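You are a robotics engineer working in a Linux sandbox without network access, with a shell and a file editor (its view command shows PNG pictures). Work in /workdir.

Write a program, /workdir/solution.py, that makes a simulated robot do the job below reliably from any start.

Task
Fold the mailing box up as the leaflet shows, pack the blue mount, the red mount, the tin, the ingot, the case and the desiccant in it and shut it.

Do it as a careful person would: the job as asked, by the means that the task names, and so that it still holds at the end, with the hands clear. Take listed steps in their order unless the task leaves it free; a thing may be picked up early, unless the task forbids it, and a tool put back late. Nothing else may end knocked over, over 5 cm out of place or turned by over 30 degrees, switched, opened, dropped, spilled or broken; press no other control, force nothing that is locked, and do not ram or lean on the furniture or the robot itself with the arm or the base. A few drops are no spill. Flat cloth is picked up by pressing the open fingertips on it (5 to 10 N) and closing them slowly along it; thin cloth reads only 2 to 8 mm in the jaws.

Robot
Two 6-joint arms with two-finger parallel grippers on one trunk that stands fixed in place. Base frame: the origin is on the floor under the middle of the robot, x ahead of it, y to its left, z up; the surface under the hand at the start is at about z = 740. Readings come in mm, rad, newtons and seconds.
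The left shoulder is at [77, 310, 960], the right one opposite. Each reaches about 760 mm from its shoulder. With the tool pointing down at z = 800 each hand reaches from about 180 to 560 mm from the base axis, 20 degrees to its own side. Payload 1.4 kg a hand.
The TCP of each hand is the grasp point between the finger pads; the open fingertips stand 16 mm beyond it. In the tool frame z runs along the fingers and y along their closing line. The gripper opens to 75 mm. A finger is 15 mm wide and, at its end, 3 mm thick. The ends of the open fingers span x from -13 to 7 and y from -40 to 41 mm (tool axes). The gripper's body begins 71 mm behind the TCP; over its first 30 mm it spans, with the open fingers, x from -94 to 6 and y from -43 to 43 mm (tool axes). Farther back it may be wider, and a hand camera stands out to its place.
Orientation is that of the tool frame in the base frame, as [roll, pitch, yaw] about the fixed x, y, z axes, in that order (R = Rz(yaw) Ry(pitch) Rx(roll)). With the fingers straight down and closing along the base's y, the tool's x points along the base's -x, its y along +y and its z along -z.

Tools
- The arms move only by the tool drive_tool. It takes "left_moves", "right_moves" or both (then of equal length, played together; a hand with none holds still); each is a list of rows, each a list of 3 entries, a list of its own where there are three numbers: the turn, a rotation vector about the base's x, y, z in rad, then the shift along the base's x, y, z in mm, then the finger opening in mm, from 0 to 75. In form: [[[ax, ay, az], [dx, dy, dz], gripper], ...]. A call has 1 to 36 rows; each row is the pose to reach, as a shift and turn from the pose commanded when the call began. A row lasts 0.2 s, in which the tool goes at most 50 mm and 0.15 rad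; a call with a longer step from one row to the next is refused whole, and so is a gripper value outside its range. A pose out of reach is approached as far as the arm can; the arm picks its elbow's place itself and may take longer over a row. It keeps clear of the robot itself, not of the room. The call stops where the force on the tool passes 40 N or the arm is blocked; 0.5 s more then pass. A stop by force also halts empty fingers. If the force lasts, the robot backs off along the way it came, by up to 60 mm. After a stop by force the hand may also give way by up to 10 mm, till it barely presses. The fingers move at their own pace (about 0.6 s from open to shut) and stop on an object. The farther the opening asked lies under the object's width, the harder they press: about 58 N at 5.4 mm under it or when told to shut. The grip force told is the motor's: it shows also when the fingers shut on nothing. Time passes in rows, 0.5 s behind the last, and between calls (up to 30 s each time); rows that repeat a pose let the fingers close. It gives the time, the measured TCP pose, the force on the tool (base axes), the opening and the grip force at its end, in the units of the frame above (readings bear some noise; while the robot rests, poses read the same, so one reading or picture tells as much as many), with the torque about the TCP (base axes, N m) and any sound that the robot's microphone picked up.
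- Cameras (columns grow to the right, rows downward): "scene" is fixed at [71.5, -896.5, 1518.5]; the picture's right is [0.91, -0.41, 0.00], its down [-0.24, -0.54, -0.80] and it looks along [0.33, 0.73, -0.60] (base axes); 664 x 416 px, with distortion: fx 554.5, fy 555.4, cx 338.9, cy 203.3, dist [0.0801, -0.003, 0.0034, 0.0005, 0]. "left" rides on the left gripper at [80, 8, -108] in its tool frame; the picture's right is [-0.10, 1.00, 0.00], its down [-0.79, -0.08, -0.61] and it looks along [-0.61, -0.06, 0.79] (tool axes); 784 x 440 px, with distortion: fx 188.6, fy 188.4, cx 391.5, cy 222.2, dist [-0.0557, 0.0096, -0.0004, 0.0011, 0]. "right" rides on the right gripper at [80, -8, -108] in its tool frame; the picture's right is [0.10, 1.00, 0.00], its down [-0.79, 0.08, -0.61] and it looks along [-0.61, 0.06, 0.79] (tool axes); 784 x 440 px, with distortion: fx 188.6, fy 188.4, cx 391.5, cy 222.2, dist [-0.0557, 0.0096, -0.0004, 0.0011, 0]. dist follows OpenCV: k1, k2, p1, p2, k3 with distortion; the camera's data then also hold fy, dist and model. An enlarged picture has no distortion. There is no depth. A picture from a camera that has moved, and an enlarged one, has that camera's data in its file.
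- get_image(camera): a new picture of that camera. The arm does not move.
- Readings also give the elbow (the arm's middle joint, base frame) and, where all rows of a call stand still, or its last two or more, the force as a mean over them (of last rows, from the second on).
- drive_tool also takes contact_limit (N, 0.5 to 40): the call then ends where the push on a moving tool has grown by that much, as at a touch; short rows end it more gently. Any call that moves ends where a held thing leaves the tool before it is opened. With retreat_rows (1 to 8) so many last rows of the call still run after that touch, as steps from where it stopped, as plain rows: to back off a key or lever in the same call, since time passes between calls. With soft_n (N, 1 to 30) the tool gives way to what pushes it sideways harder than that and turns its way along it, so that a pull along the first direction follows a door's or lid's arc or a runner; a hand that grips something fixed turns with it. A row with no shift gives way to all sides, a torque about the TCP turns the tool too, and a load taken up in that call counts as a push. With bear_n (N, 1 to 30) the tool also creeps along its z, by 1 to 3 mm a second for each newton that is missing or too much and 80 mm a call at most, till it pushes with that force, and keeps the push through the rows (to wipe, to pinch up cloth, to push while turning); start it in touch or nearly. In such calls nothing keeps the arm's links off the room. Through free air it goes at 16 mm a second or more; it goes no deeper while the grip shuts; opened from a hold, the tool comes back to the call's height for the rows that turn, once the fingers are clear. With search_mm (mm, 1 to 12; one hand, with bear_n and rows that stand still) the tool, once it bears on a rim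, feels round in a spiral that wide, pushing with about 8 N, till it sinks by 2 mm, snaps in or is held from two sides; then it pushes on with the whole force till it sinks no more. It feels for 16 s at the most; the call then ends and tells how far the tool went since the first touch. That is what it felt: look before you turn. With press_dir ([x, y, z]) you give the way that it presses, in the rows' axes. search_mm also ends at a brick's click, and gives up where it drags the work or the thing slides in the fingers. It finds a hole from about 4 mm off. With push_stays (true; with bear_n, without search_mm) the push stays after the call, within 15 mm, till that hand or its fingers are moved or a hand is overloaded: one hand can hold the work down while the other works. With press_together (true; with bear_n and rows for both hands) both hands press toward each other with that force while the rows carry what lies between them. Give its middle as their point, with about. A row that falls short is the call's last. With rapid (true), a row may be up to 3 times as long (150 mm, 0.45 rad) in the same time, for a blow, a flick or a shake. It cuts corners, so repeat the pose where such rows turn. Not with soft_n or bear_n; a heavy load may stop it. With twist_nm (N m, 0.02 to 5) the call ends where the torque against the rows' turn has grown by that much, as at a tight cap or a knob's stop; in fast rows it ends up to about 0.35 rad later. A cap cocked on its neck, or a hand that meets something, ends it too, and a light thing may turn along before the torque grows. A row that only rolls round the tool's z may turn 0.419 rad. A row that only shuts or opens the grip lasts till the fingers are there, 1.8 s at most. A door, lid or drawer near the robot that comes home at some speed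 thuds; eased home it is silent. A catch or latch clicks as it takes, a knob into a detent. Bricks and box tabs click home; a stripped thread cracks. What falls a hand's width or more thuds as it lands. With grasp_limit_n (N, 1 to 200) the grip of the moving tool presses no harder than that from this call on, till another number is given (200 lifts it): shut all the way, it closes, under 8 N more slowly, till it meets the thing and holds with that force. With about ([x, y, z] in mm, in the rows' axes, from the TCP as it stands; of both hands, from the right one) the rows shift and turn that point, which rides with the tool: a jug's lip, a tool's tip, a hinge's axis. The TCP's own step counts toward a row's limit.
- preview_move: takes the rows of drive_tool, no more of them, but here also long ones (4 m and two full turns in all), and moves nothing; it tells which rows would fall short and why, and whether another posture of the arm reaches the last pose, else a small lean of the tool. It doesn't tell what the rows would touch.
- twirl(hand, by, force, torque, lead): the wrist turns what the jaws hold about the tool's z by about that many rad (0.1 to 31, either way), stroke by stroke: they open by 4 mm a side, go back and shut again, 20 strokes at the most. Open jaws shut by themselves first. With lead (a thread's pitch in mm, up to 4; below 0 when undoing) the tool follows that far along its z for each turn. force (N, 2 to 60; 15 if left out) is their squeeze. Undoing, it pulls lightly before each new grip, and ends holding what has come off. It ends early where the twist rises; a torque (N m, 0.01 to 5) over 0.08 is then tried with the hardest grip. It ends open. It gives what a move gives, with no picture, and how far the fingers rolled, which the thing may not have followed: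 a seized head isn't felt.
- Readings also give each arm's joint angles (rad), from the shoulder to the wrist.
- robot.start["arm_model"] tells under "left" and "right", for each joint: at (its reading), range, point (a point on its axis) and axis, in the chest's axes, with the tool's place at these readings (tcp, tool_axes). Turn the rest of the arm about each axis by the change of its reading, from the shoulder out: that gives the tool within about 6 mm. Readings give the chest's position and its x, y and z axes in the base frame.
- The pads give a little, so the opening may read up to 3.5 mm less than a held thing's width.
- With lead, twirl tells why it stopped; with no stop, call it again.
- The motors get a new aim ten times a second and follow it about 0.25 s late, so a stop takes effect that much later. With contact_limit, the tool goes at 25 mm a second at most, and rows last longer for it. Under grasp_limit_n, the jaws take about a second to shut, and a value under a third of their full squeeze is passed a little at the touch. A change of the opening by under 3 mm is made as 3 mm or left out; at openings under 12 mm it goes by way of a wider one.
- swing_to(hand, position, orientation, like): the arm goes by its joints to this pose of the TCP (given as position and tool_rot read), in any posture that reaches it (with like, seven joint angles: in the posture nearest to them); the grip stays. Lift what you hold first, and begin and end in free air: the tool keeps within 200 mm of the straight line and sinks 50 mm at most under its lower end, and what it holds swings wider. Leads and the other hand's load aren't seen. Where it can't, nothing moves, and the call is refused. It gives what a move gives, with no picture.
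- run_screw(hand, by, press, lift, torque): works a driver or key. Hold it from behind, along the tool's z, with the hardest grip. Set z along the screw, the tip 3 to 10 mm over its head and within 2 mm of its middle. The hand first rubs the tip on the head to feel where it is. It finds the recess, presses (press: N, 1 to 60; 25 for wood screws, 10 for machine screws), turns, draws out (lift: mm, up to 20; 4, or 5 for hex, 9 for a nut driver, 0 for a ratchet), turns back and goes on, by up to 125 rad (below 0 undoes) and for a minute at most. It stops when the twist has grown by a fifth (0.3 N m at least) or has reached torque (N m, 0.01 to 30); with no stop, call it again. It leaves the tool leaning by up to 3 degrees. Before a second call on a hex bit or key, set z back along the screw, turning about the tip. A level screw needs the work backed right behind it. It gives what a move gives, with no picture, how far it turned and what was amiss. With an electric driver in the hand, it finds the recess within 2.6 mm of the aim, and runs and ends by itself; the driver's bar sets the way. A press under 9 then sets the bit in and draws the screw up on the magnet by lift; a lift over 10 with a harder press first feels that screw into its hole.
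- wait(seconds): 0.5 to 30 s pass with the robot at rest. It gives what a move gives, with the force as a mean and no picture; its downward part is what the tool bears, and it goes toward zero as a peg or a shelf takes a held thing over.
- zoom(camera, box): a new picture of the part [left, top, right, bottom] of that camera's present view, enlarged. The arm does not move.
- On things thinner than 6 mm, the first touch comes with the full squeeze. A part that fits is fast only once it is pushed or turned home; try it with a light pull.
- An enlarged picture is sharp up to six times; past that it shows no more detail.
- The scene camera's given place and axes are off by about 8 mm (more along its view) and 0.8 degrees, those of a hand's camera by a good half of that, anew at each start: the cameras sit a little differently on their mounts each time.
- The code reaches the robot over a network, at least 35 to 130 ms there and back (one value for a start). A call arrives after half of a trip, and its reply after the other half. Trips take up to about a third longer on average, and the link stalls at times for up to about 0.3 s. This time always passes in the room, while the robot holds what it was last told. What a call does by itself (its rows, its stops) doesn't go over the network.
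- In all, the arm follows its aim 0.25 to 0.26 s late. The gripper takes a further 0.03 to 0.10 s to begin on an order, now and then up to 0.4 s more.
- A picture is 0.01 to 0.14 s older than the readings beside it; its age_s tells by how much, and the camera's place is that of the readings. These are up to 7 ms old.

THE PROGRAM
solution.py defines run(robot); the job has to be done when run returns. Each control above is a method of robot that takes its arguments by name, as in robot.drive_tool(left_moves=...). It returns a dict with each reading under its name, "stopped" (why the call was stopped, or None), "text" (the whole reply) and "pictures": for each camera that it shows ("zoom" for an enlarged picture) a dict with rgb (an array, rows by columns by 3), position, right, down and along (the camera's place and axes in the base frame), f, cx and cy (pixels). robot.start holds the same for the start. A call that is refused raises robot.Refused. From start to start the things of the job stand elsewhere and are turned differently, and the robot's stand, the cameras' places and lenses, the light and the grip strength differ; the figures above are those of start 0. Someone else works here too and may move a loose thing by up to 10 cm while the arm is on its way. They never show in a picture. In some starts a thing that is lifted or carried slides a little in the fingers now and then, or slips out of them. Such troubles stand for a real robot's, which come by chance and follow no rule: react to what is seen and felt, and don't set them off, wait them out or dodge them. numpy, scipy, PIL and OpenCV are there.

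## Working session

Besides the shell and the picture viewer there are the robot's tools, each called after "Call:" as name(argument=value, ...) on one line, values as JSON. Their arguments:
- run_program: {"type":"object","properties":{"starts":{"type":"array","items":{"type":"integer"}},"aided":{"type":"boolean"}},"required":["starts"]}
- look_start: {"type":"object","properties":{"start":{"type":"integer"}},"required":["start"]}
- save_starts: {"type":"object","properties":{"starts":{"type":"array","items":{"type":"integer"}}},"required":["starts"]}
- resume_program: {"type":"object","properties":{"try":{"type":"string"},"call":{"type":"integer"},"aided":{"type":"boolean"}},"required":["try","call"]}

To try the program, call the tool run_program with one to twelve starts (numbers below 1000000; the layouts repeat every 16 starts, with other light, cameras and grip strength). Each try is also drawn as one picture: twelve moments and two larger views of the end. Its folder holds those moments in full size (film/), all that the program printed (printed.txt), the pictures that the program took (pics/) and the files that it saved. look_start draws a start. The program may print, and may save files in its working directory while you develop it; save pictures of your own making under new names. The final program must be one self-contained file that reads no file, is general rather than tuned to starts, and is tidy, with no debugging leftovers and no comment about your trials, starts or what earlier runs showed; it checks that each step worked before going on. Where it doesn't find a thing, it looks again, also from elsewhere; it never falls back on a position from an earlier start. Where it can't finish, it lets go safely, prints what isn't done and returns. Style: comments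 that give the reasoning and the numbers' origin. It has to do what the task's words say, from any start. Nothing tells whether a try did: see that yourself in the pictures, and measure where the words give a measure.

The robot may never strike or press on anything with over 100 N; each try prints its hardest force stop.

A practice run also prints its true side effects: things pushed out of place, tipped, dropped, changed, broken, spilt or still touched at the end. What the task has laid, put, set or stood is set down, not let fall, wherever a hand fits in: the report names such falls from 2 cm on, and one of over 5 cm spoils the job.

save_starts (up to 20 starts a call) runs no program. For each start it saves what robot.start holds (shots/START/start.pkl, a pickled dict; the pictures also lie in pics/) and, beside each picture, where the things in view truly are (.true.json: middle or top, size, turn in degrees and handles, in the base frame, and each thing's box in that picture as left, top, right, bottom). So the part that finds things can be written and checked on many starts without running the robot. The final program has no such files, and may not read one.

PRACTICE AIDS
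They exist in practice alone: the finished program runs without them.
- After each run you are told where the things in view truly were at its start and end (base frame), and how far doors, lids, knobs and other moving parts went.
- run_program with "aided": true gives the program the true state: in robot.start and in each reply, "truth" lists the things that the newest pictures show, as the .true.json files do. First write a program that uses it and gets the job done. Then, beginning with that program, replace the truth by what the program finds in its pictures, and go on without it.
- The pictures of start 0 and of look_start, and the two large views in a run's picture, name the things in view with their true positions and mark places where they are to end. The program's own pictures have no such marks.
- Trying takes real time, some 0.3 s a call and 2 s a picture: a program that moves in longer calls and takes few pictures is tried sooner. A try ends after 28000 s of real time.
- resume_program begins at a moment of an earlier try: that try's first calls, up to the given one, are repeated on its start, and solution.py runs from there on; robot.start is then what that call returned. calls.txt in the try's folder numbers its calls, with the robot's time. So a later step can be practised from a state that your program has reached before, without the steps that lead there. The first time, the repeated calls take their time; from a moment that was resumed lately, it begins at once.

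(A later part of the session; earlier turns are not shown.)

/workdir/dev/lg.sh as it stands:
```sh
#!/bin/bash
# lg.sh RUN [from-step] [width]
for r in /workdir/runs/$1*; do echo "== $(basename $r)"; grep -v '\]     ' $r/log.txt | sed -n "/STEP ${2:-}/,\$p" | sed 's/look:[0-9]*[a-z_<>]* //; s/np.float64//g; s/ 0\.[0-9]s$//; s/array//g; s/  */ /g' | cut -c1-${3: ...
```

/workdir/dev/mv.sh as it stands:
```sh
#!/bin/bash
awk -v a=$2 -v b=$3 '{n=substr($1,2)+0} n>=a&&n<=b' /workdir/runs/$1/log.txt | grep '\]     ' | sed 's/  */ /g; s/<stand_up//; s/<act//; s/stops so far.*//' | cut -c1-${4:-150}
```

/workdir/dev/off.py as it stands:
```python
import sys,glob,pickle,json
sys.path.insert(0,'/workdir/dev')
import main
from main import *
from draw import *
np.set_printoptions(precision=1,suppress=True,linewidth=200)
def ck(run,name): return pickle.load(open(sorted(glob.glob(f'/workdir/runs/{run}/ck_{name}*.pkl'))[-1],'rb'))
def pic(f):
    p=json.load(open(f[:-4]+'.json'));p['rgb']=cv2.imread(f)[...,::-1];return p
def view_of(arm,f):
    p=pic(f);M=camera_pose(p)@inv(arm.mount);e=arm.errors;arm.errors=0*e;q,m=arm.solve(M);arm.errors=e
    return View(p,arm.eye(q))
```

Call:
run_program(starts=[131,135,138,139,140,141,143,113,120,121], aided=true)

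```text
start 131: the program ran to its end; ended at 1469 s after 834 calls; force stops 0; side effects: none; picture: runs/093_start131/film.png
truly, at the start (base frame, mm): mailing box middle [439.0, 158.0, 741.0], turned 25.0 degrees; blue mount middle [504.0, -249.0, 749.0], turned -175.0 degrees; mailing box inside top [439.0, 160.0, 743.0], turned 25.0 degrees; red mount middle [375.0, -230.0, 749.0], turned 161.0 degrees; tin middle [355.0, -140.0, 750.0], turned -3.0 degrees; ingot middle [619.0, -74.0, 748.0], turned -90.0 degrees; case middle [486.0, -177.0, 749.0], turned 17.0 degrees; desiccant middle [719.0, -162.0, 751.0], turned 105.0 degrees; mailing box left side middle [330.0, 108.0, 741.0], turned to 0.0 degrees (shut 90.0, open 0.0); mailing box left front ear middle [377.0, 6.0, 741.0], turned to -0.0 degrees (shut 90.0, open 0.0); mailing box left back ear middle [284.0, 208.0, 741.0], turned to 0.0 degrees (shut 90.0, open 0.0); mailing box front wall middle [486.0, 57.0, 741.0], turned to -0.0 degrees (shut 90.0, open 0.0); mailing box wall top middle [497.0, 32.0, 741.0], turned to -0.0 degrees (shut 90.0, open 0.0); mailing box inner wall middle [508.0, 8.0, 741.0], turned to -0.0 degrees (shut 90.0, open 0.0); mailing box back wall middle [393.0, 259.0, 741.0], turned to -0.0 degrees (shut 90.0, open 0.0); mailing box left lid wing middle [248.0, 312.0, 741.0], turned to 0.0 degrees (shut 90.0, open 0.0)
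truly, at the end (base frame, mm): mailing box middle [395.0, 114.0, 742.0], turned 1.0 degrees; blue mount middle [504.0, -249.0, 749.0], turned -175.0 degrees; mailing box inside top [395.0, 116.0, 743.0], turned 1.0 degrees; red mount middle [375.0, -230.0, 749.0], turned 161.0 degrees; tin middle [355.0, -140.0, 750.0], turned -3.0 degrees; ingot middle [619.0, -74.0, 748.0], turned -90.0 degrees; case middle [486.0, -177.0, 749.0], turned 17.0 degrees; desiccant middle [719.0, -162.0, 751.0], turned 105.0 degrees; mailing box right lid wing middle [500.0, 336.0, 742.0], turned to 0.4 degrees (shut 90.0, open 0.0); mailing box lid middle [390.0, 330.0, 741.0], turned to 0.1 degrees (shut 90.0, open 0.0); mailing box right back ear middle [495.0, 226.0, 765.0], turned to -9.3 degrees (shut 90.0, open 0.0); mailing box lid flap middle [387.0, 431.0, 742.0], turned to 0.0 degrees (shut 90.0, open 0.0); mailing box back wall middle [393.0, 225.0, 742.0], turned to -0.1 degrees (shut 90.0, open 0.0); mailing box left lid wing middle [279.0, 331.0, 742.0], turned to 0.7 degrees (shut 90.0, open 0.0); mailing box left back ear middle [294.0, 222.0, 766.0], turned to -8.8 degrees (shut 90.0, open 0.0); mailing box right side middle [493.0, 117.0, 766.0], turned to 86.6 degrees (shut 90.0, open 0.0)
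truly, parts that move: mailing box left side turns from 90 (shut) to 0 (open) degrees: 0 at the start, -0.4 to 145.9 on the way, 94.4 at the end; mailing box left front ear turns from 90 (shut) to 0 (open) degrees: -0 at the start, -22.5 to 146 on the way, 94 at the end; mailing box left back ear turns from 90 (shut) to 0 (open) degrees: 0 at the start, -22.9 to 0.2 on the way, -8.8 at the end; mailing box front wall turns from 90 (shut) to 0 (open) degrees: -0 at the start, -1.4 to 90.8 on the way, 12.7 at the end; mailing box wall top turns from 90 (shut) to 0 (open) degrees: -0 at the start, -0.1 to 97.9 on the way, 44.8 at the end; mailing box inner wall turns from 90 (shut) to 0 (open) degrees: -0 at the start, -0 to 110.8 on the way, 55.8 at the end; mailing box back wall turns from 90 (shut) to 0 (open) degrees: -0 at the start, -2 to 1.3 on the way, -0.1 at the end; mailing box left lid wing turns from 90 (shut) to 0 (open) degrees: 0 at the start, 0 to 0.8 on the way, 0.7 at the end

start 135: the program ran to its end; ended at 1420 s after 811 calls; force stops 0; side effects: none; picture: runs/093_start135/film.png
truly, at the start (base frame, mm): mailing box middle [468.0, 92.0, 741.0], turned -3.0 degrees; blue mount middle [373.0, -186.0, 749.0], turned -61.0 degrees; mailing box inside top [468.0, 94.0, 743.0], turned -3.0 degrees; red mount middle [502.0, -272.0, 749.0], turned -158.0 degrees; tin middle [481.0, -377.0, 750.0], turned 49.0 degrees; ingot middle [696.0, -197.0, 748.0], turned -62.0 degrees; case middle [607.0, -236.0, 749.0], turned 175.0 degrees; desiccant middle [401.0, -302.0, 751.0], turned 25.0 degrees; mailing box left front ear middle [342.0, -14.0, 741.0], turned to -0.0 degrees (shut 90.0, open 0.0); mailing box left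 side middle [348.0, 99.0, 741.0], turned to 0.0 degrees (shut 90.0, open 0.0); mailing box front wall middle [463.0, -18.0, 741.0], turned to -0.0 degrees (shut 90.0, open 0.0); mailing box wall top middle [461.0, -45.0, 741.0], turned to -0.0 degrees (shut 90.0, open 0.0); mailing box left back ear middle [354.0, 209.0, 741.0], turned to 0.0 degrees (shut 90.0, open 0.0); mailing box inner wall middle [460.0, -72.0, 741.0], turned to 0.0 degrees (shut 90.0, open 0.0); mailing box back wall middle [474.0, 203.0, 741.0], turned to -0.0 degrees (shut 90.0, open 0.0); mailing box left lid wing middle [369.0, 317.0, 741.0], turned to 0.0 degrees (shut 90.0, open 0.0)
truly, at the end (base frame, mm): mailing box inside top [397.0, 50.0, 743.0], turned 2.0 degrees; mailing box back wall middle [394.0, 136.0, 766.0], turned to 87.5 degrees (shut 90.0, open 0.0); mailing box right side middle [493.0, 51.0, 766.0], turned to 89.6 degrees (shut 90.0, open 0.0); mailing box lid middle [396.0, 55.0, 787.0], turned to 94.3 degrees (shut 90.0, open 0.0); mailing box wall top middle [399.0, -35.0, 790.0], turned to 81.8 degrees (shut 90.0, open 0.0); mailing box left lid wing middle [304.0, 50.0, 768.0], turned to 88.9 degrees (shut 90.0, open 0.0); mailing box front wall middle [399.0, -39.0, 766.0], turned to 89.5 degrees (shut 90.0, open 0.0); mailing box left side middle [300.0, 45.0, 766.0], turned to 90.2 degrees (shut 90.0, open 0.0); mailing box inner wall middle [399.0, -31.0, 767.0], turned to 97.3 degrees (shut 90.0, open 0.0); leaflet middle [776.0, 100.0, 873.0], turned -78.0 degrees
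truly, parts that move: mailing box left front ear turns from 90 (shut) to 0 (open) degrees: -0 at the start, -21 to 146.1 on the way, 89.6 at the end; mailing box left side turns from 90 (shut) to 0 (open) degrees: 0 at the start, 0 to 145.3 on the way, 90.2 at the end; mailing box front wall turns from 90 (shut) to 0 (open) degrees: -0 at the start, -0.7 to 91 on the way, 89.5 at the end; mailing box wall top turns from 90 (shut) to 0 (open) degrees: -0 at the start, -0.1 to 98.3 on the way, 81.8 at the end; mailing box left back ear turns from 90 (shut) to 0 (open) degrees: 0 at the start, -21.4 to 143.9 on the way, 89.4 at the end; mailing box inner wall turns from 90 (shut) to 0 (open) degrees: 0 at the start, 0 to 111.2 on the way, 97.3 at the end; mailing box back wall turns from 90 (shut) to 0 (open) degrees: -0 at the start, -2 to 90.5 on the way, 87.5 at the end; mailing box left lid wing turns from 90 (shut) to 0 (open) degrees: 0 at the start, 0 to 152.3 on the way, 88.9 at the end

start 138: the program ran to its end; ended at 1524 s after 861 calls; force stops 0; side effects: none; picture: runs/093_start138/film.png
truly, at the start (base frame, mm): mailing box middle [409.0, 154.0, 741.0], turned 24.0 degrees; blue mount middle [444.0, -116.0, 749.0], turned 18.0 degrees; mailing box inside top [409.0, 156.0, 743.0], turned 24.0 degrees; red mount middle [315.0, -355.0, 749.0], turned -22.0 degrees; tin middle [296.0, -197.0, 750.0], turned 80.0 degrees; ingot middle [332.0, -82.0, 748.0], turned 98.0 degrees; case middle [462.0, -216.0, 749.0], turned 92.0 degrees; desiccant middle [605.0, -147.0, 751.0], turned -162.0 degrees; mailing box left side middle [300.0, 104.0, 741.0], turned to 0.0 degrees (shut 90.0, open 0.0); mailing box left front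 ear middle [346.0, 2.0, 741.0], turned to -0.0 degrees (shut 90.0, open 0.0); mailing box left back ear middle [254.0, 205.0, 741.0], turned to 0.0 degrees (shut 90.0, open 0.0); mailing box front wall middle [455.0, 53.0, 741.0], turned to -0.0 degrees (shut 90.0, open 0.0); mailing box wall top middle [467.0, 28.0, 741.0], turned to -0.0 degrees (shut 90.0, open 0.0); mailing box inner wall middle [478.0, 4.0, 741.0], turned to -0.0 degrees (shut 90.0, open 0.0); mailing box back wall middle [364.0, 255.0, 741.0], turned to -0.0 degrees (shut 90.0, open 0.0); mailing box left lid wing middle [218.0, 308.0, 741.0], turned to 0.0 degrees (shut 90.0, open 0.0)
truly, at the end (base frame, mm): mailing box inside top [416.0, 50.0, 743.0], turned 1.0 degrees; mailing box back wall middle [414.0, 135.0, 766.0], turned to 87.5 degrees (shut 90.0, open 0.0); mailing box right side middle [513.0, 50.0, 766.0], turned to 89.5 degrees (shut 90.0, open 0.0); mailing box lid middle [416.0, 55.0, 787.0], turned to 94.3 degrees (shut 90.0, open 0.0); leaflet middle [781.0, 135.0, 873.0], turned -93.0 degrees; mailing box wall top middle [418.0, -36.0, 790.0], turned to 81.8 degrees (shut 90.0, open 0.0); mailing box left lid wing middle [323.0, 50.0, 768.0], turned to 87.8 degrees (shut 90.0, open 0.0); mailing box front wall middle [418.0, -39.0, 766.0], turned to 89.5 degrees (shut 90.0, open 0.0); mailing box left side middle [320.0, 46.0, 766.0], turned to 89.8 degrees (shut 90.0, open 0.0); mailing box inner wall middle [418.0, -32.0, 767.0], turned to 97.3 degrees (shut 90.0, open 0.0)
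truly, parts that move: mailing box left side turns from 90 (shut) to 0 (open) degrees: 0 at the start, 0 to 140.9 on the way, 89.8 at the end; mailing box left front ear turns from 90 (shut) to 0 (open) degrees: -0 at the start, -10.1 to 146 on the way, 89.6 at the end; mailing box left back ear turns from 90 (shut) to 0 (open) degrees: 0 at the start, -10.4 to 143.9 on the way, 89.4 at the end; mailing box front wall turns from 90 (shut) to 0 (open) degrees: -0 at the start, -1.8 to 92.5 on the way, 89.5 at the end; mailing box wall top turns from 90 (shut) to 0 (open) degrees: -0 at the start, -0.1 to 96.5 on the way, 81.8 at the end; mailing box inner wall turns from 90 (shut) to 0 (open) degrees: -0 at the start, -0 to 108.9 on the way, 97.3 at the end; mailing box back wall turns from 90 (shut) to 0 (open) degrees: -0 at the start, -1.9 to 90.5 on the way, 87.5 at the end; mailing box left lid wing turns from 90 (shut) to 0 (open) degrees: 0 at the start, 0 to 150.1 on the way, 87.8 at the end

start 139: the program ran to its end; ended at 1462 s after 859 calls; force stops 0; side effects: none; picture: runs/093_start139/film.png
truly, at the start (base frame, mm): mailing box middle [486.0, 104.0, 741.0], turned 12.0 degrees; blue mount middle [295.0, -129.0, 749.0], turned -10.0 degrees; mailing box inside top [486.0, 105.0, 743.0], turned 12.0 degrees; red mount middle [545.0, -189.0, 749.0], turned 103.0 degrees; tin middle [363.0, -283.0, 750.0], turned -66.0 degrees; ingot middle [513.0, -272.0, 748.0], turned -11.0 degrees; case middle [608.0, -185.0, 749.0], turned 81.0 degrees; desiccant middle [448.0, -367.0, 751.0], turned 138.0 degrees; mailing box left side middle [368.0, 78.0, 741.0], turned to 0.0 degrees (shut 90.0, open 0.0); mailing box left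 front ear middle [393.0, -32.0, 741.0], turned to -0.0 degrees (shut 90.0, open 0.0); mailing box left back ear middle [345.0, 185.0, 741.0], turned to 0.0 degrees (shut 90.0, open 0.0); mailing box front wall middle [510.0, -4.0, 741.0], turned to -0.0 degrees (shut 90.0, open 0.0); mailing box wall top middle [516.0, -31.0, 741.0], turned to -0.0 degrees (shut 90.0, open 0.0); mailing box back wall middle [462.0, 212.0, 741.0], turned to -0.0 degrees (shut 90.0, open 0.0); mailing box left lid wing middle [331.0, 294.0, 741.0], turned to 0.0 degrees (shut 90.0, open 0.0); mailing box inner wall middle [522.0, -57.0, 741.0], turned to 0.0 degrees (shut 90.0, open 0.0)
truly, at the end (base frame, mm): mailing box inside top [399.0, 55.0, 743.0], turned 2.0 degrees; mailing box back wall middle [396.0, 141.0, 766.0], turned to 87.5 degrees (shut 90.0, open 0.0); mailing box right side middle [495.0, 56.0, 766.0], turned to 89.5 degrees (shut 90.0, open 0.0); mailing box lid middle [398.0, 60.0, 787.0], turned to 94.2 degrees (shut 90.0, open 0.0); leaflet middle [757.0, 117.0, 873.0], turned -88.0 degrees; mailing box wall top middle [401.0, -31.0, 790.0], turned to 81.1 degrees (shut 90.0, open 0.0); mailing box left lid wing middle [306.0, 55.0, 768.0], turned to 89.1 degrees (shut 90.0, open 0.0); mailing box left side middle [302.0, 50.0, 766.0], turned to 90.2 degrees (shut 90.0, open 0.0); mailing box front wall middle [401.0, -34.0, 766.0], turned to 89.5 degrees (shut 90.0, open 0.0)
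truly, parts that move: mailing box left side turns from 90 (shut) to 0 (open) degrees: 0 at the start, 0 to 144.9 on the way, 90.2 at the end; mailing box left front ear turns from 90 (shut) to 0 (open) degrees: -0 at the start, -19.7 to 146.3 on the way, 89.6 at the end; mailing box left back ear turns from 90 (shut) to 0 (open) degrees: 0 at the start, -20.1 to 144 on the way, 89.4 at the end; mailing box front wall turns from 90 (shut) to 0 (open) degrees: -0 at the start, -0.9 to 90.9 on the way, 89.5 at the end; mailing box wall top turns from 90 (shut) to 0 (open) degrees: -0 at the start, -0.1 to 98.1 on the way, 81.1 at the end; mailing box back wall turns from 90 (shut) to 0 (open) degrees: -0 at the start, -1.9 to 90.5 on the way, 87.5 at the end; mailing box left lid wing turns from 90 (shut) to 0 (open) degrees: 0 at the start, 0 to 152.7 on the way, 89.1 at the end; mailing box inner wall turns from 90 (shut) to 0 (open) degrees: 0 at the start, 0 to 110.2 on the way, 97.9 at the end

start 140: the program ran to its end; ended at 1389 s after 811 calls; force stops 0; side effects: none; picture: runs/093_start140/film.png
truly, at the start (base frame, mm): mailing box middle [432.0, 135.0, 741.0], turned 17.0 degrees; blue mount middle [581.0, -169.0, 749.0], turned 29.0 degrees; mailing box inside top [431.0, 137.0, 743.0], turned 17.0 degrees; red mount middle [322.0, -202.0, 749.0], turned 149.0 degrees; tin middle [419.0, -319.0, 750.0], turned -147.0 degrees; ingot middle [485.0, -208.0, 748.0], turned 170.0 degrees; case middle [534.0, -319.0, 749.0], turned 172.0 degrees; desiccant middle [457.0, -111.0, 751.0], turned -152.0 degrees; mailing box left side middle [316.0, 101.0, 741.0], turned to 0.0 degrees (shut 90.0, open 0.0); mailing box left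 front ear middle [348.0, -7.0, 741.0], turned to -0.0 degrees (shut 90.0, open 0.0); mailing box left back ear middle [285.0, 207.0, 741.0], turned to 0.0 degrees (shut 90.0, open 0.0); mailing box front wall middle [463.0, 29.0, 741.0], turned to -0.0 degrees (shut 90.0, open 0.0); mailing box wall top middle [471.0, 3.0, 741.0], turned to -0.0 degrees (shut 90.0, open 0.0); mailing box inner wall middle [479.0, -23.0, 741.0], turned to 0.0 degrees (shut 90.0, open 0.0); mailing box back wall middle [400.0, 242.0, 741.0], turned to -0.0 degrees (shut 90.0, open 0.0); mailing box left lid wing middle [263.0, 314.0, 741.0], turned to 0.0 degrees (shut 90.0, open 0.0)
truly, at the end (base frame, mm): mailing box inside top [418.0, 53.0, 743.0], turned 1.0 degrees; mailing box back wall middle [416.0, 139.0, 766.0], turned to 87.5 degrees (shut 90.0, open 0.0); mailing box right side middle [515.0, 53.0, 766.0], turned to 89.5 degrees (shut 90.0, open 0.0); mailing box lid middle [418.0, 58.0, 787.0], turned to 94.3 degrees (shut 90.0, open 0.0); leaflet middle [751.0, 132.0, 873.0], turned -83.0 degrees; mailing box wall top middle [420.0, -32.0, 790.0], turned to 80.5 degrees (shut 90.0, open 0.0); mailing box left lid wing middle [325.0, 54.0, 768.0], turned to 87.8 degrees (shut 90.0, open 0.0); mailing box left side middle [321.0, 49.0, 766.0], turned to 89.9 degrees (shut 90.0, open 0.0); mailing box front wall middle [420.0, -36.0, 766.0], turned to 89.5 degrees (shut 90.0, open 0.0); mailing box inner wall middle [420.0, -28.0, 767.0], turned to 98.5 degrees (shut 90.0, open 0.0)
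truly, parts that move: mailing box left side turns from 90 (shut) to 0 (open) degrees: 0 at the start, 0 to 139 on the way, 89.9 at the end; mailing box left front ear turns from 90 (shut) to 0 (open) degrees: -0 at the start, -6.5 to 145.9 on the way, 89.6 at the end; mailing box left back ear turns from 90 (shut) to 0 (open) degrees: 0 at the start, -6.7 to 144.2 on the way, 89.4 at the end; mailing box front wall turns from 90 (shut) to 0 (open) degrees: -0 at the start, -2.7 to 92.5 on the way, 89.5 at the end; mailing box wall top turns from 90 (shut) to 0 (open) degrees: -0 at the start, -0.1 to 96.4 on the way, 80.5 at the end; mailing box inner wall turns from 90 (shut) to 0 (open) degrees: 0 at the start, 0 to 109.5 on the way, 98.5 at the end; mailing box back wall turns from 90 (shut) to 0 (open) degrees: -0 at the start, -1.9 to 90.5 on the way, 87.5 at the end; mailing box left lid wing turns from 90 (shut) to 0 (open) degrees: 0 at the start, 0 to 151.2 on the way, 87.8 at the end

start 141: the program ran to its end; ended at 1365 s after 780 calls; force stops 0; side effects: none; picture: runs/093_start141/film.png
truly, at the start (base frame, mm): mailing box middle [478.0, 179.0, 741.0], turned 16.0 degrees; blue mount middle [655.0, -156.0, 749.0], turned -60.0 degrees; mailing box inside top [477.0, 181.0, 743.0], turned 16.0 degrees; red mount middle [410.0, -144.0, 749.0], turned 35.0 degrees; tin middle [513.0, -129.0, 750.0], turned 108.0 degrees; ingot middle [414.0, -56.0, 748.0], turned 98.0 degrees; case middle [416.0, -244.0, 749.0], turned -131.0 degrees; desiccant middle [560.0, -54.0, 751.0], turned -179.0 degrees; mailing box left side middle [362.0, 145.0, 741.0], turned to 0.0 degrees (shut 90.0, open 0.0); mailing box left front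 ear middle [394.0, 37.0, 741.0], turned to -0.0 degrees (shut 90.0, open 0.0); mailing box left back ear middle [331.0, 251.0, 741.0], turned to 0.0 degrees (shut 90.0, open 0.0); mailing box inner wall middle [524.0, 21.0, 741.0], turned to 0.0 degrees (shut 90.0, open 0.0); mailing box wall top middle [517.0, 47.0, 741.0], turned to -0.0 degrees (shut 90.0, open 0.0); mailing box front wall middle [509.0, 73.0, 741.0], turned to -0.0 degrees (shut 90.0, open 0.0); mailing box back wall middle [446.0, 286.0, 741.0], turned to -0.0 degrees (shut 90.0, open 0.0); mailing box left lid wing middle [310.0, 359.0, 741.0], turned to 0.0 degrees (shut 90.0, open 0.0)
truly, at the end (base frame, mm): mailing box middle [409.0, 45.0, 741.0], turned 1.0 degrees; blue mount middle [460.0, 88.0, 752.0], turned -43.0 degrees; mailing box inside top [409.0, 47.0, 743.0], turned 1.0 degrees; red mount middle [408.0, 87.0, 752.0], turned 4.0 degrees; tin middle [500.0, -167.0, 750.0], turned 170.0 degrees; ingot middle [517.0, -263.0, 748.0], turned 95.0 degrees; case middle [416.0, -244.0, 749.0], turned -131.0 degrees; desiccant middle [560.0, -54.0, 751.0], turned -179.0 degrees; mailing box lid flap middle [405.0, 322.0, 859.0], turned to 52.5 degrees (shut 90.0, open 0.0); mailing box right front ear middle [478.0, -37.0, 766.0], turned to 89.6 degrees (shut 90.0, open 0.0); mailing box wall top middle [411.0, -38.0, 790.0], turned to 80.7 degrees (shut 90.0, open 0.0); mailing box front wall middle [411.0, -41.0, 766.0], turned to 89.5 degrees (shut 90.0, open 0.0); mailing box inner wall middle [411.0, -34.0, 767.0], turned to 98.3 degrees (shut 90.0, open 0.0); mailing box right side middle [506.0, 47.0, 766.0], turned to 88.7 degrees (shut 90.0, open 0.0); mailing box left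 lid wing middle [314.0, 239.0, 820.0], turned to 89.2 degrees (shut 90.0, open 0.0); mailing box lid middle [407.0, 246.0, 802.0], turned to -1.2 degrees (shut 90.0, open 0.0)
truly, parts that move: mailing box left side turns from 90 (shut) to 0 (open) degrees: 0 at the start, 0 to 145.5 on the way, 90.1 at the end; mailing box left front ear turns from 90 (shut) to 0 (open) degrees: -0 at the start, -21.6 to 145.8 on the way, 89.6 at the end; mailing box left back ear turns from 90 (shut) to 0 (open) degrees: 0 at the start, -21.9 to 144.8 on the way, 84.7 at the end; mailing box inner wall turns from 90 (shut) to 0 (open) degrees: 0 at the start, 0 to 107.9 on the way, 98.3 at the end; mailing box wall top turns from 90 (shut) to 0 (open) degrees: -0 at the start, -0.1 to 97.8 on the way, 80.7 at the end; mailing box front wall turns from 90 (shut) to 0 (open) degrees: -0 at the start, -1.1 to 91 on the way, 89.5 at the end; mailing box back wall turns from 90 (shut) to 0 (open) degrees: -0 at the start, -2.1 to 84.3 on the way, 28.7 at the end; mailing box left lid wing turns from 90 (shut) to 0 (open) degrees: 0 at the start, 0 to 152.6 on the way, 89.2 at the end

start 143: the program ran to its end; ended at 1321 s after 757 calls; force stops 1, the hardest at 40 N; side effects: none; picture: runs/093_start143/film.png
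truly, at the start (base frame, mm): mailing box middle [448.0, 135.0, 741.0], turned -10.0 degrees; blue mount middle [648.0, -8.0, 749.0], turned -154.0 degrees; mailing box inside top [449.0, 137.0, 743.0], turned -10.0 degrees; red mount middle [436.0, -128.0, 749.0], turned 71.0 degrees; tin middle [666.0, -188.0, 750.0], turned 111.0 degrees; ingot middle [323.0, -84.0, 748.0], turned 136.0 degrees; case middle [514.0, -100.0, 749.0], turned 23.0 degrees; desiccant middle [395.0, -225.0, 751.0], turned -125.0 degrees; mailing box inner wall middle [421.0, -28.0, 741.0], turned to 0.0 degrees (shut 90.0, open 0.0); mailing box wall top middle [425.0, -1.0, 741.0], turned to -0.0 degrees (shut 90.0, open 0.0); mailing box left front ear middle [311.0, 44.0, 741.0], turned to -0.0 degrees (shut 90.0, open 0.0); mailing box left side middle [329.0, 155.0, 741.0], turned to 0.0 degrees (shut 90.0, open 0.0); mailing box front wall middle [430.0, 26.0, 741.0], turned to -0.0 degrees (shut 90.0, open 0.0); mailing box right front ear middle [548.0, 4.0, 741.0], turned to -0.0 degrees (shut 90.0, open 0.0); mailing box left back ear middle [348.0, 264.0, 741.0], turned to 0.0 degrees (shut 90.0, open 0.0); mailing box back wall middle [467.0, 244.0, 741.0], turned to -0.0 degrees (shut 90.0, open 0.0)
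truly, at the end (base frame, mm): mailing box middle [402.0, 49.0, 741.0], turned 1.0 degrees; blue mount middle [648.0, -8.0, 749.0], turned -154.0 degrees; mailing box inside top [402.0, 50.0, 743.0], turned 1.0 degrees; red mount middle [484.0, -212.0, 749.0], turned 67.0 degrees; tin middle [666.0, -188.0, 750.0], turned 111.0 degrees; ingot middle [342.0, -155.0, 748.0], turned 117.0 degrees; case middle [432.0, -155.0, 749.0], turned -69.0 degrees; desiccant middle [395.0, -225.0, 751.0], turned -125.0 degrees; mailing box wall top middle [404.0, -35.0, 790.0], turned to 80.7 degrees (shut 90.0, open 0.0); mailing box inner wall middle [404.0, -31.0, 767.0], turned to 98.3 degrees (shut 90.0, open 0.0); mailing box front wall middle [404.0, -38.0, 766.0], turned to 89.5 degrees (shut 90.0, open 0.0); mailing box right side middle [500.0, 51.0, 766.0], turned to 88.7 degrees (shut 90.0, open 0.0); mailing box right front ear middle [472.0, -33.0, 766.0], turned to 89.6 degrees (shut 90.0, open 0.0); mailing box lid flap middle [397.0, 327.0, 857.0], turned to 52.7 degrees (shut 90.0, open 0.0); mailing box left side middle [306.0, 47.0, 766.0], turned to 90.2 degrees (shut 90.0, open 0.0); mailing box right back ear middle [471.0, 136.0, 766.0], turned to 83.7 degrees (shut 90.0, open 0.0)
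truly, parts that move: mailing box inner wall turns from 90 (shut) to 0 (open) degrees: 0 at the start, 0 to 109.3 on the way, 98.3 at the end; mailing box wall top turns from 90 (shut) to 0 (open) degrees: -0 at the start, -0.1 to 97.5 on the way, 80.7 at the end; mailing box left front ear turns from 90 (shut) to 0 (open) degrees: -0 at the start, -8.2 to 146.3 on the way, 89.6 at the end; mailing box left side turns from 90 (shut) to 0 (open) degrees: 0 at the start, -0.1 to 140.1 on the way, 90.2 at the end; mailing box front wall turns from 90 (shut) to 0 (open) degrees: -0 at the start, -1.6 to 91.9 on the way, 89.5 at the end; mailing box right front ear turns from 90 (shut) to 0 (open) degrees: -0 at the start, -24.2 to 144.9 on the way, 89.6 at the end; mailing box left back ear turns from 90 (shut) to 0 (open) degrees: 0 at the start, -8.5 to 144.1 on the way, 84.8 at the end; mailing box back wall turns from 90 (shut) to 0 (open) degrees: -0 at the start, -1.9 to 83.6 on the way, 28.1 at the end

start 113: the program ran to its end; ended at 1386 s after 806 calls; force stops 0; side effects: none; picture: runs/093_start113/film.png
truly, at the start (base frame, mm): mailing box middle [362.0, 145.0, 741.0], turned 48.0 degrees; blue mount middle [217.0, -164.0, 749.0], turned -102.0 degrees; mailing box inside top [361.0, 146.0, 743.0], turned 48.0 degrees; red mount middle [294.0, -301.0, 749.0], turned 141.0 degrees; tin middle [303.0, -103.0, 750.0], turned -49.0 degrees; ingot middle [486.0, -218.0, 748.0], turned 88.0 degrees; case middle [384.0, -219.0, 749.0], turned -167.0 degrees; desiccant middle [413.0, -160.0, 751.0], turned -86.0 degrees; mailing box left side middle [282.0, 55.0, 741.0], turned to 0.0 degrees (shut 90.0, open 0.0); mailing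 box left back ear middle [200.0, 128.0, 741.0], turned to 0.0 degrees (shut 90.0, open 0.0); mailing box left front ear middle [366.0, -19.0, 741.0], turned to -0.0 degrees (shut 90.0, open 0.0); mailing box back wall middle [279.0, 219.0, 741.0], turned to -0.0 degrees (shut 90.0, open 0.0); mailing box front wall middle [445.0, 72.0, 741.0], turned to -0.0 degrees (shut 90.0, open 0.0); mailing box left lid wing middle [124.0, 208.0, 741.0], turned to 0.0 degrees (shut 90.0, open 0.0); mailing box wall top middle [465.0, 54.0, 741.0], turned to -0.0 degrees (shut 90.0, open 0.0); mailing box inner wall middle [485.0, 36.0, 741.0], turned to -0.0 degrees (shut 90.0, open 0.0)
truly, at the end (base frame, mm): mailing box inside top [401.0, 52.0, 743.0], turned 1.0 degrees; mailing box back wall middle [399.0, 138.0, 766.0], turned to 87.5 degrees (shut 90.0, open 0.0); leaflet middle [671.0, 166.0, 873.0], turned -85.0 degrees; mailing box right side middle [497.0, 52.0, 766.0], turned to 89.5 degrees (shut 90.0, open 0.0); mailing box lid middle [400.0, 57.0, 787.0], turned to 94.3 degrees (shut 90.0, open 0.0); mailing box wall top middle [402.0, -33.0, 790.0], turned to 81.3 degrees (shut 90.0, open 0.0); mailing box left lid wing middle [308.0, 52.0, 768.0], turned to 88.2 degrees (shut 90.0, open 0.0); mailing box left side middle [304.0, 48.0, 766.0], turned to 89.5 degrees (shut 90.0, open 0.0); mailing box front wall middle [402.0, -37.0, 766.0], turned to 89.5 degrees (shut 90.0, open 0.0); mailing box inner wall middle [402.0, -30.0, 767.0], turned to 97.8 degrees (shut 90.0, open 0.0)
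truly, parts that move: mailing box left side turns from 90 (shut) to 0 (open) degrees: 0 at the start, 0 to 137 on the way, 89.5 at the end; mailing box left back ear turns from 90 (shut) to 0 (open) degrees: 0 at the start, -3.7 to 143.9 on the way, 89.4 at the end; mailing box left front ear turns from 90 (shut) to 0 (open) degrees: -0 at the start, -3.5 to 146.3 on the way, 89.6 at the end; mailing box back wall turns from 90 (shut) to 0 (open) degrees: -0 at the start, -2 to 90.5 on the way, 87.5 at the end; mailing box front wall turns from 90 (shut) to 0 (open) degrees: -0 at the start, -1.4 to 91.5 on the way, 89.5 at the end; mailing box left lid wing turns from 90 (shut) to 0 (open) degrees: 0 at the start, 0 to 152.9 on the way, 88.2 at the end; mailing box wall top turns from 90 (shut) to 0 (open) degrees: -0 at the start, -0.1 to 97.5 on the way, 81.3 at the end; mailing box inner wall turns from 90 (shut) to 0 (open) degrees: -0 at the start, -0 to 108.3 on the way, 97.8 at the end

start 120: the program ran to its end; ended at 1182 s after 679 calls; force stops 1, the hardest at 40 N; side effects: none; picture: runs/093_start120/film.png
truly, at the start (base frame, mm): mailing box middle [442.0, 260.0, 741.0], turned 6.0 degrees; blue mount middle [461.0, -214.0, 749.0], turned -122.0 degrees; mailing box inside top [442.0, 261.0, 743.0], turned 6.0 degrees; red mount middle [297.0, -22.0, 749.0], turned 44.0 degrees; tin middle [362.0, -301.0, 750.0], turned 99.0 degrees; ingot middle [477.0, 10.0, 748.0], turned -9.0 degrees; case middle [476.0, -122.0, 749.0], turned 105.0 degrees; desiccant middle [613.0, -97.0, 751.0], turned -170.0 degrees; mailing box left front ear middle [334.0, 135.0, 741.0], turned to -0.0 degrees (shut 90.0, open 0.0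); mailing box left side middle [322.0, 247.0, 741.0], turned to 0.0 degrees (shut 90.0, open 0.0); mailing box front wall middle [453.0, 149.0, 741.0], turned to -0.0 degrees (shut 90.0, open 0.0); mailing box wall top middle [456.0, 122.0, 741.0], turned to -0.0 degrees (shut 90.0, open 0.0); mailing box inner wall middle [459.0, 95.0, 741.0], turned to 0.0 degrees (shut 90.0, open 0.0); mailing box left back ear middle [311.0, 357.0, 741.0], turned to 0.0 degrees (shut 90.0, open 0.0); mailing box right front ear middle [573.0, 160.0, 741.0], turned to -0.0 degrees (shut 90.0, open 0.0); mailing box back wall middle [431.0, 370.0, 741.0], turned to -0.0 degrees (shut 90.0, open 0.0)
truly, at the end (base frame, mm): mailing box middle [419.0, 45.0, 741.0], turned 1.0 degrees; mailing box inside top [419.0, 47.0, 743.0], turned 1.0 degrees; red mount middle [334.0, -157.0, 749.0], turned 14.0 degrees; tin middle [362.0, -301.0, 750.0], turned 99.0 degrees; ingot middle [526.0, -157.0, 748.0], turned -73.0 degrees; case middle [476.0, -303.0, 749.0], turned 91.0 degrees; desiccant middle [613.0, -97.0, 751.0], turned -170.0 degrees; mailing box wall top middle [420.0, -38.0, 790.0], turned to 80.6 degrees (shut 90.0, open 0.0); mailing box inner wall middle [420.0, -34.0, 767.0], turned to 98.4 degrees (shut 90.0, open 0.0); mailing box front wall middle [420.0, -42.0, 766.0], turned to 89.5 degrees (shut 90.0, open 0.0); mailing box left side middle [322.0, 44.0, 766.0], turned to 90.4 degrees (shut 90.0, open 0.0); mailing box right front ear middle [488.0, -37.0, 766.0], turned to 89.6 degrees (shut 90.0, open 0.0); mailing box lid flap middle [414.0, 322.0, 860.0], turned to 52.7 degrees (shut 90.0, open 0.0); mailing box right side middle [516.0, 47.0, 766.0], turned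 to 88.7 degrees (shut 90.0, open 0.0); mailing box left back ear middle [348.0, 130.0, 765.0], turned to 85.4 degrees (shut 90.0, open 0.0); mailing box right back ear middle [487.0, 133.0, 766.0], turned to 83.6 degrees (shut 90.0, open 0.0)
truly, parts that move: mailing box left front ear turns from 90 (shut) to 0 (open) degrees: -0 at the start, -20.6 to 146.2 on the way, 89.6 at the end; mailing box left side turns from 90 (shut) to 0 (open) degrees: 0 at the start, 0 to 145.2 on the way, 90.4 at the end; mailing box front wall turns from 90 (shut) to 0 (open) degrees: -0 at the start, -3.4 to 91.7 on the way, 89.5 at the end; mailing box wall top turns from 90 (shut) to 0 (open) degrees: -0 at the start, -0.1 to 97.8 on the way, 80.6 at the end; mailing box inner wall turns from 90 (shut) to 0 (open) degrees: 0 at the start, 0 to 109.9 on the way, 98.4 at the end; mailing box left back ear turns from 90 (shut) to 0 (open) degrees: 0 at the start, -21 to 143.6 on the way, 85.4 at the end; mailing box right front ear turns from 90 (shut) to 0 (open) degrees: -0 at the start, -26.1 to 141.4 on the way, 89.6 at the end; mailing box back wall turns from 90 (shut) to 0 (open) degrees: -0 at the start, -1.9 to 84 on the way, 28.7 at the end

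start 121: the program ran to its end; ended at 1391 s after 792 calls; force stops 0; side effects: none; picture: runs/093_start121/film.png
truly, at the start (base frame, mm): mailing box middle [374.0, 107.0, 741.0], turned 7.0 degrees; blue mount middle [214.0, -106.0, 749.0], turned -132.0 degrees; mailing box inside top [374.0, 108.0, 743.0], turned 7.0 degrees; red mount middle [280.0, -233.0, 749.0], turned -51.0 degrees; tin middle [245.0, -393.0, 750.0], turned -86.0 degrees; ingot middle [358.0, -252.0, 748.0], turned -137.0 degrees; case middle [380.0, -375.0, 749.0], turned 18.0 degrees; desiccant middle [428.0, -286.0, 751.0], turned 56.0 degrees; mailing box left front ear middle [269.0, -20.0, 741.0], turned to -0.0 degrees (shut 90.0, open 0.0); mailing box left side middle [255.0, 92.0, 741.0], turned to 0.0 degrees (shut 90.0, open 0.0); mailing box front wall middle [388.0, -3.0, 741.0], turned to -0.0 degrees (shut 90.0, open 0.0); mailing box wall top middle [391.0, -30.0, 741.0], turned to -0.0 degrees (shut 90.0, open 0.0); mailing box inner wall middle [395.0, -57.0, 741.0], turned to 0.0 degrees (shut 90.0, open 0.0); mailing box left back ear middle [241.0, 201.0, 741.0], turned to 0.0 degrees (shut 90.0, open 0.0); mailing box right front ear middle [508.0, 10.0, 741.0], turned to -0.0 degrees (shut 90.0, open 0.0); mailing box back wall middle [360.0, 217.0, 741.0], turned to -0.0 degrees (shut 90.0, open 0.0)
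truly, at the end (base frame, mm): mailing box inside top [390.0, 45.0, 743.0], turned 1.0 degrees; mailing box back wall middle [389.0, 131.0, 766.0], turned to 87.5 degrees (shut 90.0, open 0.0); mailing box right side middle [487.0, 45.0, 766.0], turned to 89.5 degrees (shut 90.0, open 0.0); mailing box lid middle [390.0, 50.0, 787.0], turned to 94.3 degrees (shut 90.0, open 0.0); leaflet middle [699.0, 48.0, 873.0], turned -97.0 degrees; mailing box wall top middle [391.0, -40.0, 790.0], turned to 81.2 degrees (shut 90.0, open 0.0); mailing box left lid wing middle [298.0, 47.0, 768.0], turned to 89.7 degrees (shut 90.0, open 0.0); mailing box front wall middle [391.0, -43.0, 766.0], turned to 89.5 degrees (shut 90.0, open 0.0); mailing box left side middle [294.0, 42.0, 766.0], turned to 91.0 degrees (shut 90.0, open 0.0); mailing box inner wall middle [391.0, -36.0, 767.0], turned to 97.9 degrees (shut 90.0, open 0.0)
truly, parts that move: mailing box left front ear turns from 90 (shut) to 0 (open) degrees: -0 at the start, -20.4 to 146 on the way, 89.6 at the end; mailing box left side turns from 90 (shut) to 0 (open) degrees: 0 at the start, 0 to 145.1 on the way, 91 at the end; mailing box front wall turns from 90 (shut) to 0 (open) degrees: -0 at the start, -1.2 to 91 on the way, 89.5 at the end; mailing box wall top turns from 90 (shut) to 0 (open) degrees: -0 at the start, -0.1 to 97.5 on the way, 81.2 at the end; mailing box inner wall turns from 90 (shut) to 0 (open) degrees: 0 at the start, 0 to 109.5 on the way, 97.9 at the end; mailing box left back ear turns from 90 (shut) to 0 (open) degrees: 0 at the start, -20.7 to 143.1 on the way, 89.5 at the end; mailing box right front ear turns from 90 (shut) to 0 (open) degrees: -0 at the start, -26.4 to 145.4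 on the way, 89.6 at the end; mailing box back wall turns from 90 (shut) to 0 (open) degrees: -0 at the start, -2 to 90.5 on the way, 87.5 at the end
```

```bash
cd /workdir; cat > dev/sm.sh <<'E'
#!/bin/bash
# sm.sh RUN: troubles of each try
for r in /workdir/runs/$1*; do echo "== $(basename $r) $(tail -1 $r/log.txt | cut -c1-60)"; grep -v '\]     ' $r/log.txt | grep 'RAISE\|STEP\|False\|FAILED\|SURVEY' | sed 's/  */ /g; s/ cpu.*//; s/\[\([0-9]*\) [0-9]*s\]/\1/; s/STEP \(fold_\)\?//; s/SURVEY.*/S/; s/(the readings.*measured one//; s/; the commanded.*measured one//; s/ hand out of reach, approached as far as the arm can://; s/the force on the tool passed its limit/FORCE/; s/ g:58//; s/\(LOOK\|SPY\).*False.*/\1 False/; s/False \[.*/False/' | cut -c1-${2:-130} | head -${3:-45} | tr '\n' '|'; echo; done
E
bash dev/sm.sh 093
```

```text
== 093_start113 [806 1386s] DONE
0 gauge|78 clear_way|97 S|112 far_side|180 near_side|273 front_ears|313 crease_front_wall|337 front_wall|378 back_ears|418 back_wall|441 wings|542 flap|563 pack|754 shut|806 end|
== 093_start120 [679 1180s]       film {'fw': 89.5, 'wt': 80.6, 'iw': 98.4, 
0 gauge|78 clear_way|97 S|140 far_side|219 near_side|241 RAISE row 6 (left hand): FORCE at 40 N  move:334 fork:1419 stand_up:1469|336 front_ears|377 crease_front_wall|401 front_wall|442 back_ears|482 back_wall|505 wings|605 flap|626 pack|647 LOOK False|653 LOOK False|659 LOOK False|659 RAISE the box is not to be made out pack:1791 do:1901 run:92 run:5|666 LOOK False|672 LOOK False|678 LOOK False|678 RAISE the box is not to be made out pack:1791 do:1904 run:92 run:5|678 FAILED Failed('the box is not to be made out') run:92 do:1904 pack:1791 look:934|
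== 093_start121 [792 1391s] DONE
0 gauge|78 clear_way|97 S|98 far_side|177 near_side|254 front_ears|294 crease_front_wall|318 front_wall|359 back_ears|399 back_wall|422 wings|522 flap|543 pack|651 S|740 shut|792 end|
== 093_start131 [834 1468s]       film {'nbe': -8.8, 'fs': 86.6, 'fbe': -9.3
0 gauge|78 clear_way|97 S|98 far_side|115 LOOK False|194 near_side|255 front_ears|295 crease_front_wall|319 front_wall|431 RAISE the right hand is not where it was sent move:334 press_wall_top:1657 act:1685 repeat:1329|463 LOOK False|469 LOOK False|475 LOOK False|475 RAISE the box is not to be made out repeat:1334 bring:1369 act:1666 repeat:1329|574 RAISE the front wall has not clicked home fold_front_wall:1688 do:1901 run:92 run:5|638 RAISE the right hand is not where it was sent move:334 press_wall_top:1657 act:1685 repeat:1329|670 LOOK False|676 LOOK False|682 LOOK False|682 RAISE the box is not to be made out repeat:1334 bring:1369 act:1666 repeat:1329|715 RAISE the right hand is not where it was sent move:334 press_wall_top:1657 act:1685 repeat:1329|833 RAISE the front wall has not clicked home fold_front_wall:1688 do:1904 run:92 run:5|833 FAILED Failed('the front wall has not clicked home') run:92 do:1904 fold_front_wall:1688 repeat:1336|
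== 093_start135 [811 1420s] DONE
0 gauge|78 clear_way|97 S|98 far_side|188 near_side|277 front_ears|317 crease_front_wall|341 front_wall|416 back_ears|456 back_wall|479 wings|579 flap|600 pack|759 shut|811 end|
== 093_start138 [861 1524s] DONE
0 gauge|78 clear_way|97 S|126 far_side|225 near_side|334 front_ears|374 crease_front_wall|398 front_wall|435 back_ears|475 back_wall|498 wings|613 flap|634 pack|809 shut|861 end|
== 093_start139 [859 1462s] DONE
0 gauge|78 clear_way|97 S|112 far_side|202 near_side|279 front_ears|319 crease_front_wall|343 front_wall|384 back_ears|424 back_wall|447 wings|548 flap|569 pack|646 TRANSFER tin False|665 S|675 RAISE row 5 (right hand): the held thing left the tool swing:363 convey:1209 transfer:1238|678 TRANSFER tin False|698 S|806 shut|859 end|
== 093_start140 [811 1388s] DONE
0 gauge|78 clear_way|97 S|112 far_side|206 near_side|311 front_ears|351 crease_front_wall|375 front_wall|416 back_ears|456 back_wall|479 wings|579 flap|600 pack|759 shut|811 end|
== 093_start141 [780 1365s]       film {'fw': 89.5, 'wt': 80.7, 'iw': 98.3, 
0 gauge|78 clear_way|97 S|126 far_side|232 near_side|350 front_ears|390 crease_front_wall|414 front_wall|455 back_ears|495 back_wall|518 wings|618 flap|639 pack|693 TRANSFER red mount False|712 S|722 RAISE row 4 (right hand): the held thing left the tool swing:363 convey:1209 transfer:1238|725 TRANSFER red mount False|745 S|770 RAISE a pose is out of the right arm's reach travel:882 view:862 spy:1181|779 RAISE a pose is out of the right arm's reach travel:882 view:862 spy:1181|779 FAILED Failed("a pose is out of the right arm's reach") run:92 do:1904 pack:1794 pack_item:1778 transfer:1229 g:58 spy:1181 vi|
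== 093_start143 [757 1320s]       film {'fw': 89.5, 'wt': 80.7, 'iw': 98.3, 
0 gauge|78 clear_way|97 S|120 S|120 SPY False|120 TRANSFER red mount False|138 S|181 far_side|286 near_side|291 RAISE row 1 (left hand): FORCE at 40 N  grip:345 fork:1415 stand_up:1469|414 front_ears|455 crease_front_wall|479 front_wall|520 back_ears|560 back_wall|583 wings|683 flap|704 pack|725 LOOK False|731 LOOK False|737 LOOK False|737 RAISE the box is not to be made out pack:1791 do:1901 run:92 run:5|744 LOOK False|750 LOOK False|756 LOOK False|756 RAISE the box is not to be made out pack:1791 do:1904 run:92 run:5|756 FAILED Failed('the box is not to be made out') run:92 do:1904 pack:1791 look:934|
```

```bash
cd /workdir && for s in 120 143; do bash dev/lg.sh 093_start$s pack 200 | head -7; done; grep -h 'LOOK' runs/093_start1[34]*/log.txt | grep pack | sed 's/  */ /g' | grep -o 'ev \[[^]]*\]' | tr -d '[]ev' | awk '{printf "%.2f ", $1/$2}'; echo; bash dev/mv.sh 093_start120 640 647 140; cat dev/lk.py
```

```text
== 093_start120
[626 1114s] STEP pack cpu 40
[640 1132s] LOOK True [404.4 43.8 1. ] moved [ 1.4 -1.2 1. ] err [-14.6 -1.2 0. ] ev [311. 326.] {'near back ear': (80, 85.4)}
[647 1146s] LOOK False [404.4 43.8 1. ] moved [0. 0. 0.] err [-14.6 -1.2 0. ] ev [210.9 297. ] {'flap': (120, 52.7), 'near back ear': (80, 85.4)}
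[653 1153s] LOOK False [404.4 43.8 1. ] moved [0. 0. 0.] err [-14.6 -1.2 0. ] ev [402.6 660. ] {'flap': (120, 52.7), 'near back ear': (80, 85.4)}
[659 1160s] LOOK False [404.4 43.8 1. ] moved [0. 0. 0.] err [-14.6 -1.2 0. ] ev [595.3 913. ] {'flap': (120, 52.7), 'near back ear': (80, 85.4)}
[659 1160s] RAISE the box is not to be made out pack:1791 do:1901 run:92 run:5
== 093_start143
[704 1251s] STEP pack cpu 43
[718 1272s] LOOK True [403.6 45.8 1.1] moved [0.6 0.8 1.1] err [ 1.6 -3.2 0.1] ev [299.7 316. ] {'near back ear': (79, 84.8)}
[725 1284s] LOOK False [403.6 45.8 1.1] moved [0. 0. 0.] err [ 1.6 -3.2 0.1] ev [244.7 345. ] {'flap': (109, 52.7), 'near back ear': (79, 84.8)}
[731 1291s] LOOK False [403.6 45.8 1.1] moved [0. 0. 0.] err [ 1.6 -3.2 0.1] ev [429.2 750. ] {'flap': (109, 52.7), 'near back ear': (79, 84.8)}
[737 1298s] LOOK False [403.6 45.8 1.1] moved [0. 0. 0.] err [ 1.6 -3.2 0.1] ev [ 597.5 1110. ] {'flap': (109, 52.7), 'near back ear': (79, 84.8)} 1.2s
[737 1298s] RAISE the box is not to be made out pack:1791 do:1901 run:92 run:5
0.84 0.83 0.84 0.86 0.85 0.83 0.84 0.90 0.93 0.92 0.93 0.93 0.92 0.91 0.79 0.82 0.81 0.82 0.84 0.84 0.85 0.80 0.79 0.79 0.79 0.77 0.80 0.77 0.90 0.88 0.88 0.91 0.71 0.57 0.54 0.70 0.60 0.54 
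[641 1138s] rest:901<look l tip [-64.6 406.9 208.4] lag [ 2.7 -0.5 -1.6] o 75.0 F [3.8, 1.1, 0.9] m 16 
[642 1142s] look:927<pack r tip [-69.9 -11.2 154. ] lag [ 0.1 -1.2 1.5] o 75.0 F [0.9, -0.5, 0.4] m 22 
[645 1145s] look:927<pack r tip [ -2.7 -49.5 150.2] lag [-1. 1.3 -0.8] o 75.0 F [9.5, 8.4, 3.1] m 1 
"""lk.py run look...: draws the fit and the truth"""
from off import *
TRUE={n:'mailing box '+n.replace('near','left').replace('far','right').replace('wing','lid wing').replace('flap','lid flap') for n in HINGES}
def load(f):
    vs,pose,ang,hinges,now=pickle.load(open(f,'rb'))
    return [View(p,M) for p,M in vs],Box(pose,ang),hinges,now
if __name__=='__main__':
    ims=[]
    for a in sys.argv[1:]:
        run,n=a.split(':');views,box,hinges,now=load(f'/workdir/runs/{run}/looks/{int(n):04d}.pkl')
        print('prior',box.place,{k:round(v) for k,v in box.angles.items() if abs(v)>2})
        ok=main.track(views,box,hinges)
        print(ok,box.place,{k:(round(v),now.get(TRUE[k],{}).get('now')) for k,v in box.angles.items() if abs(v)>2 or k in hinges})
        ims+=[draw(v,box,txt=a)[40:700,200:1400] for v in views]
    sheet(ims,2,900)
```

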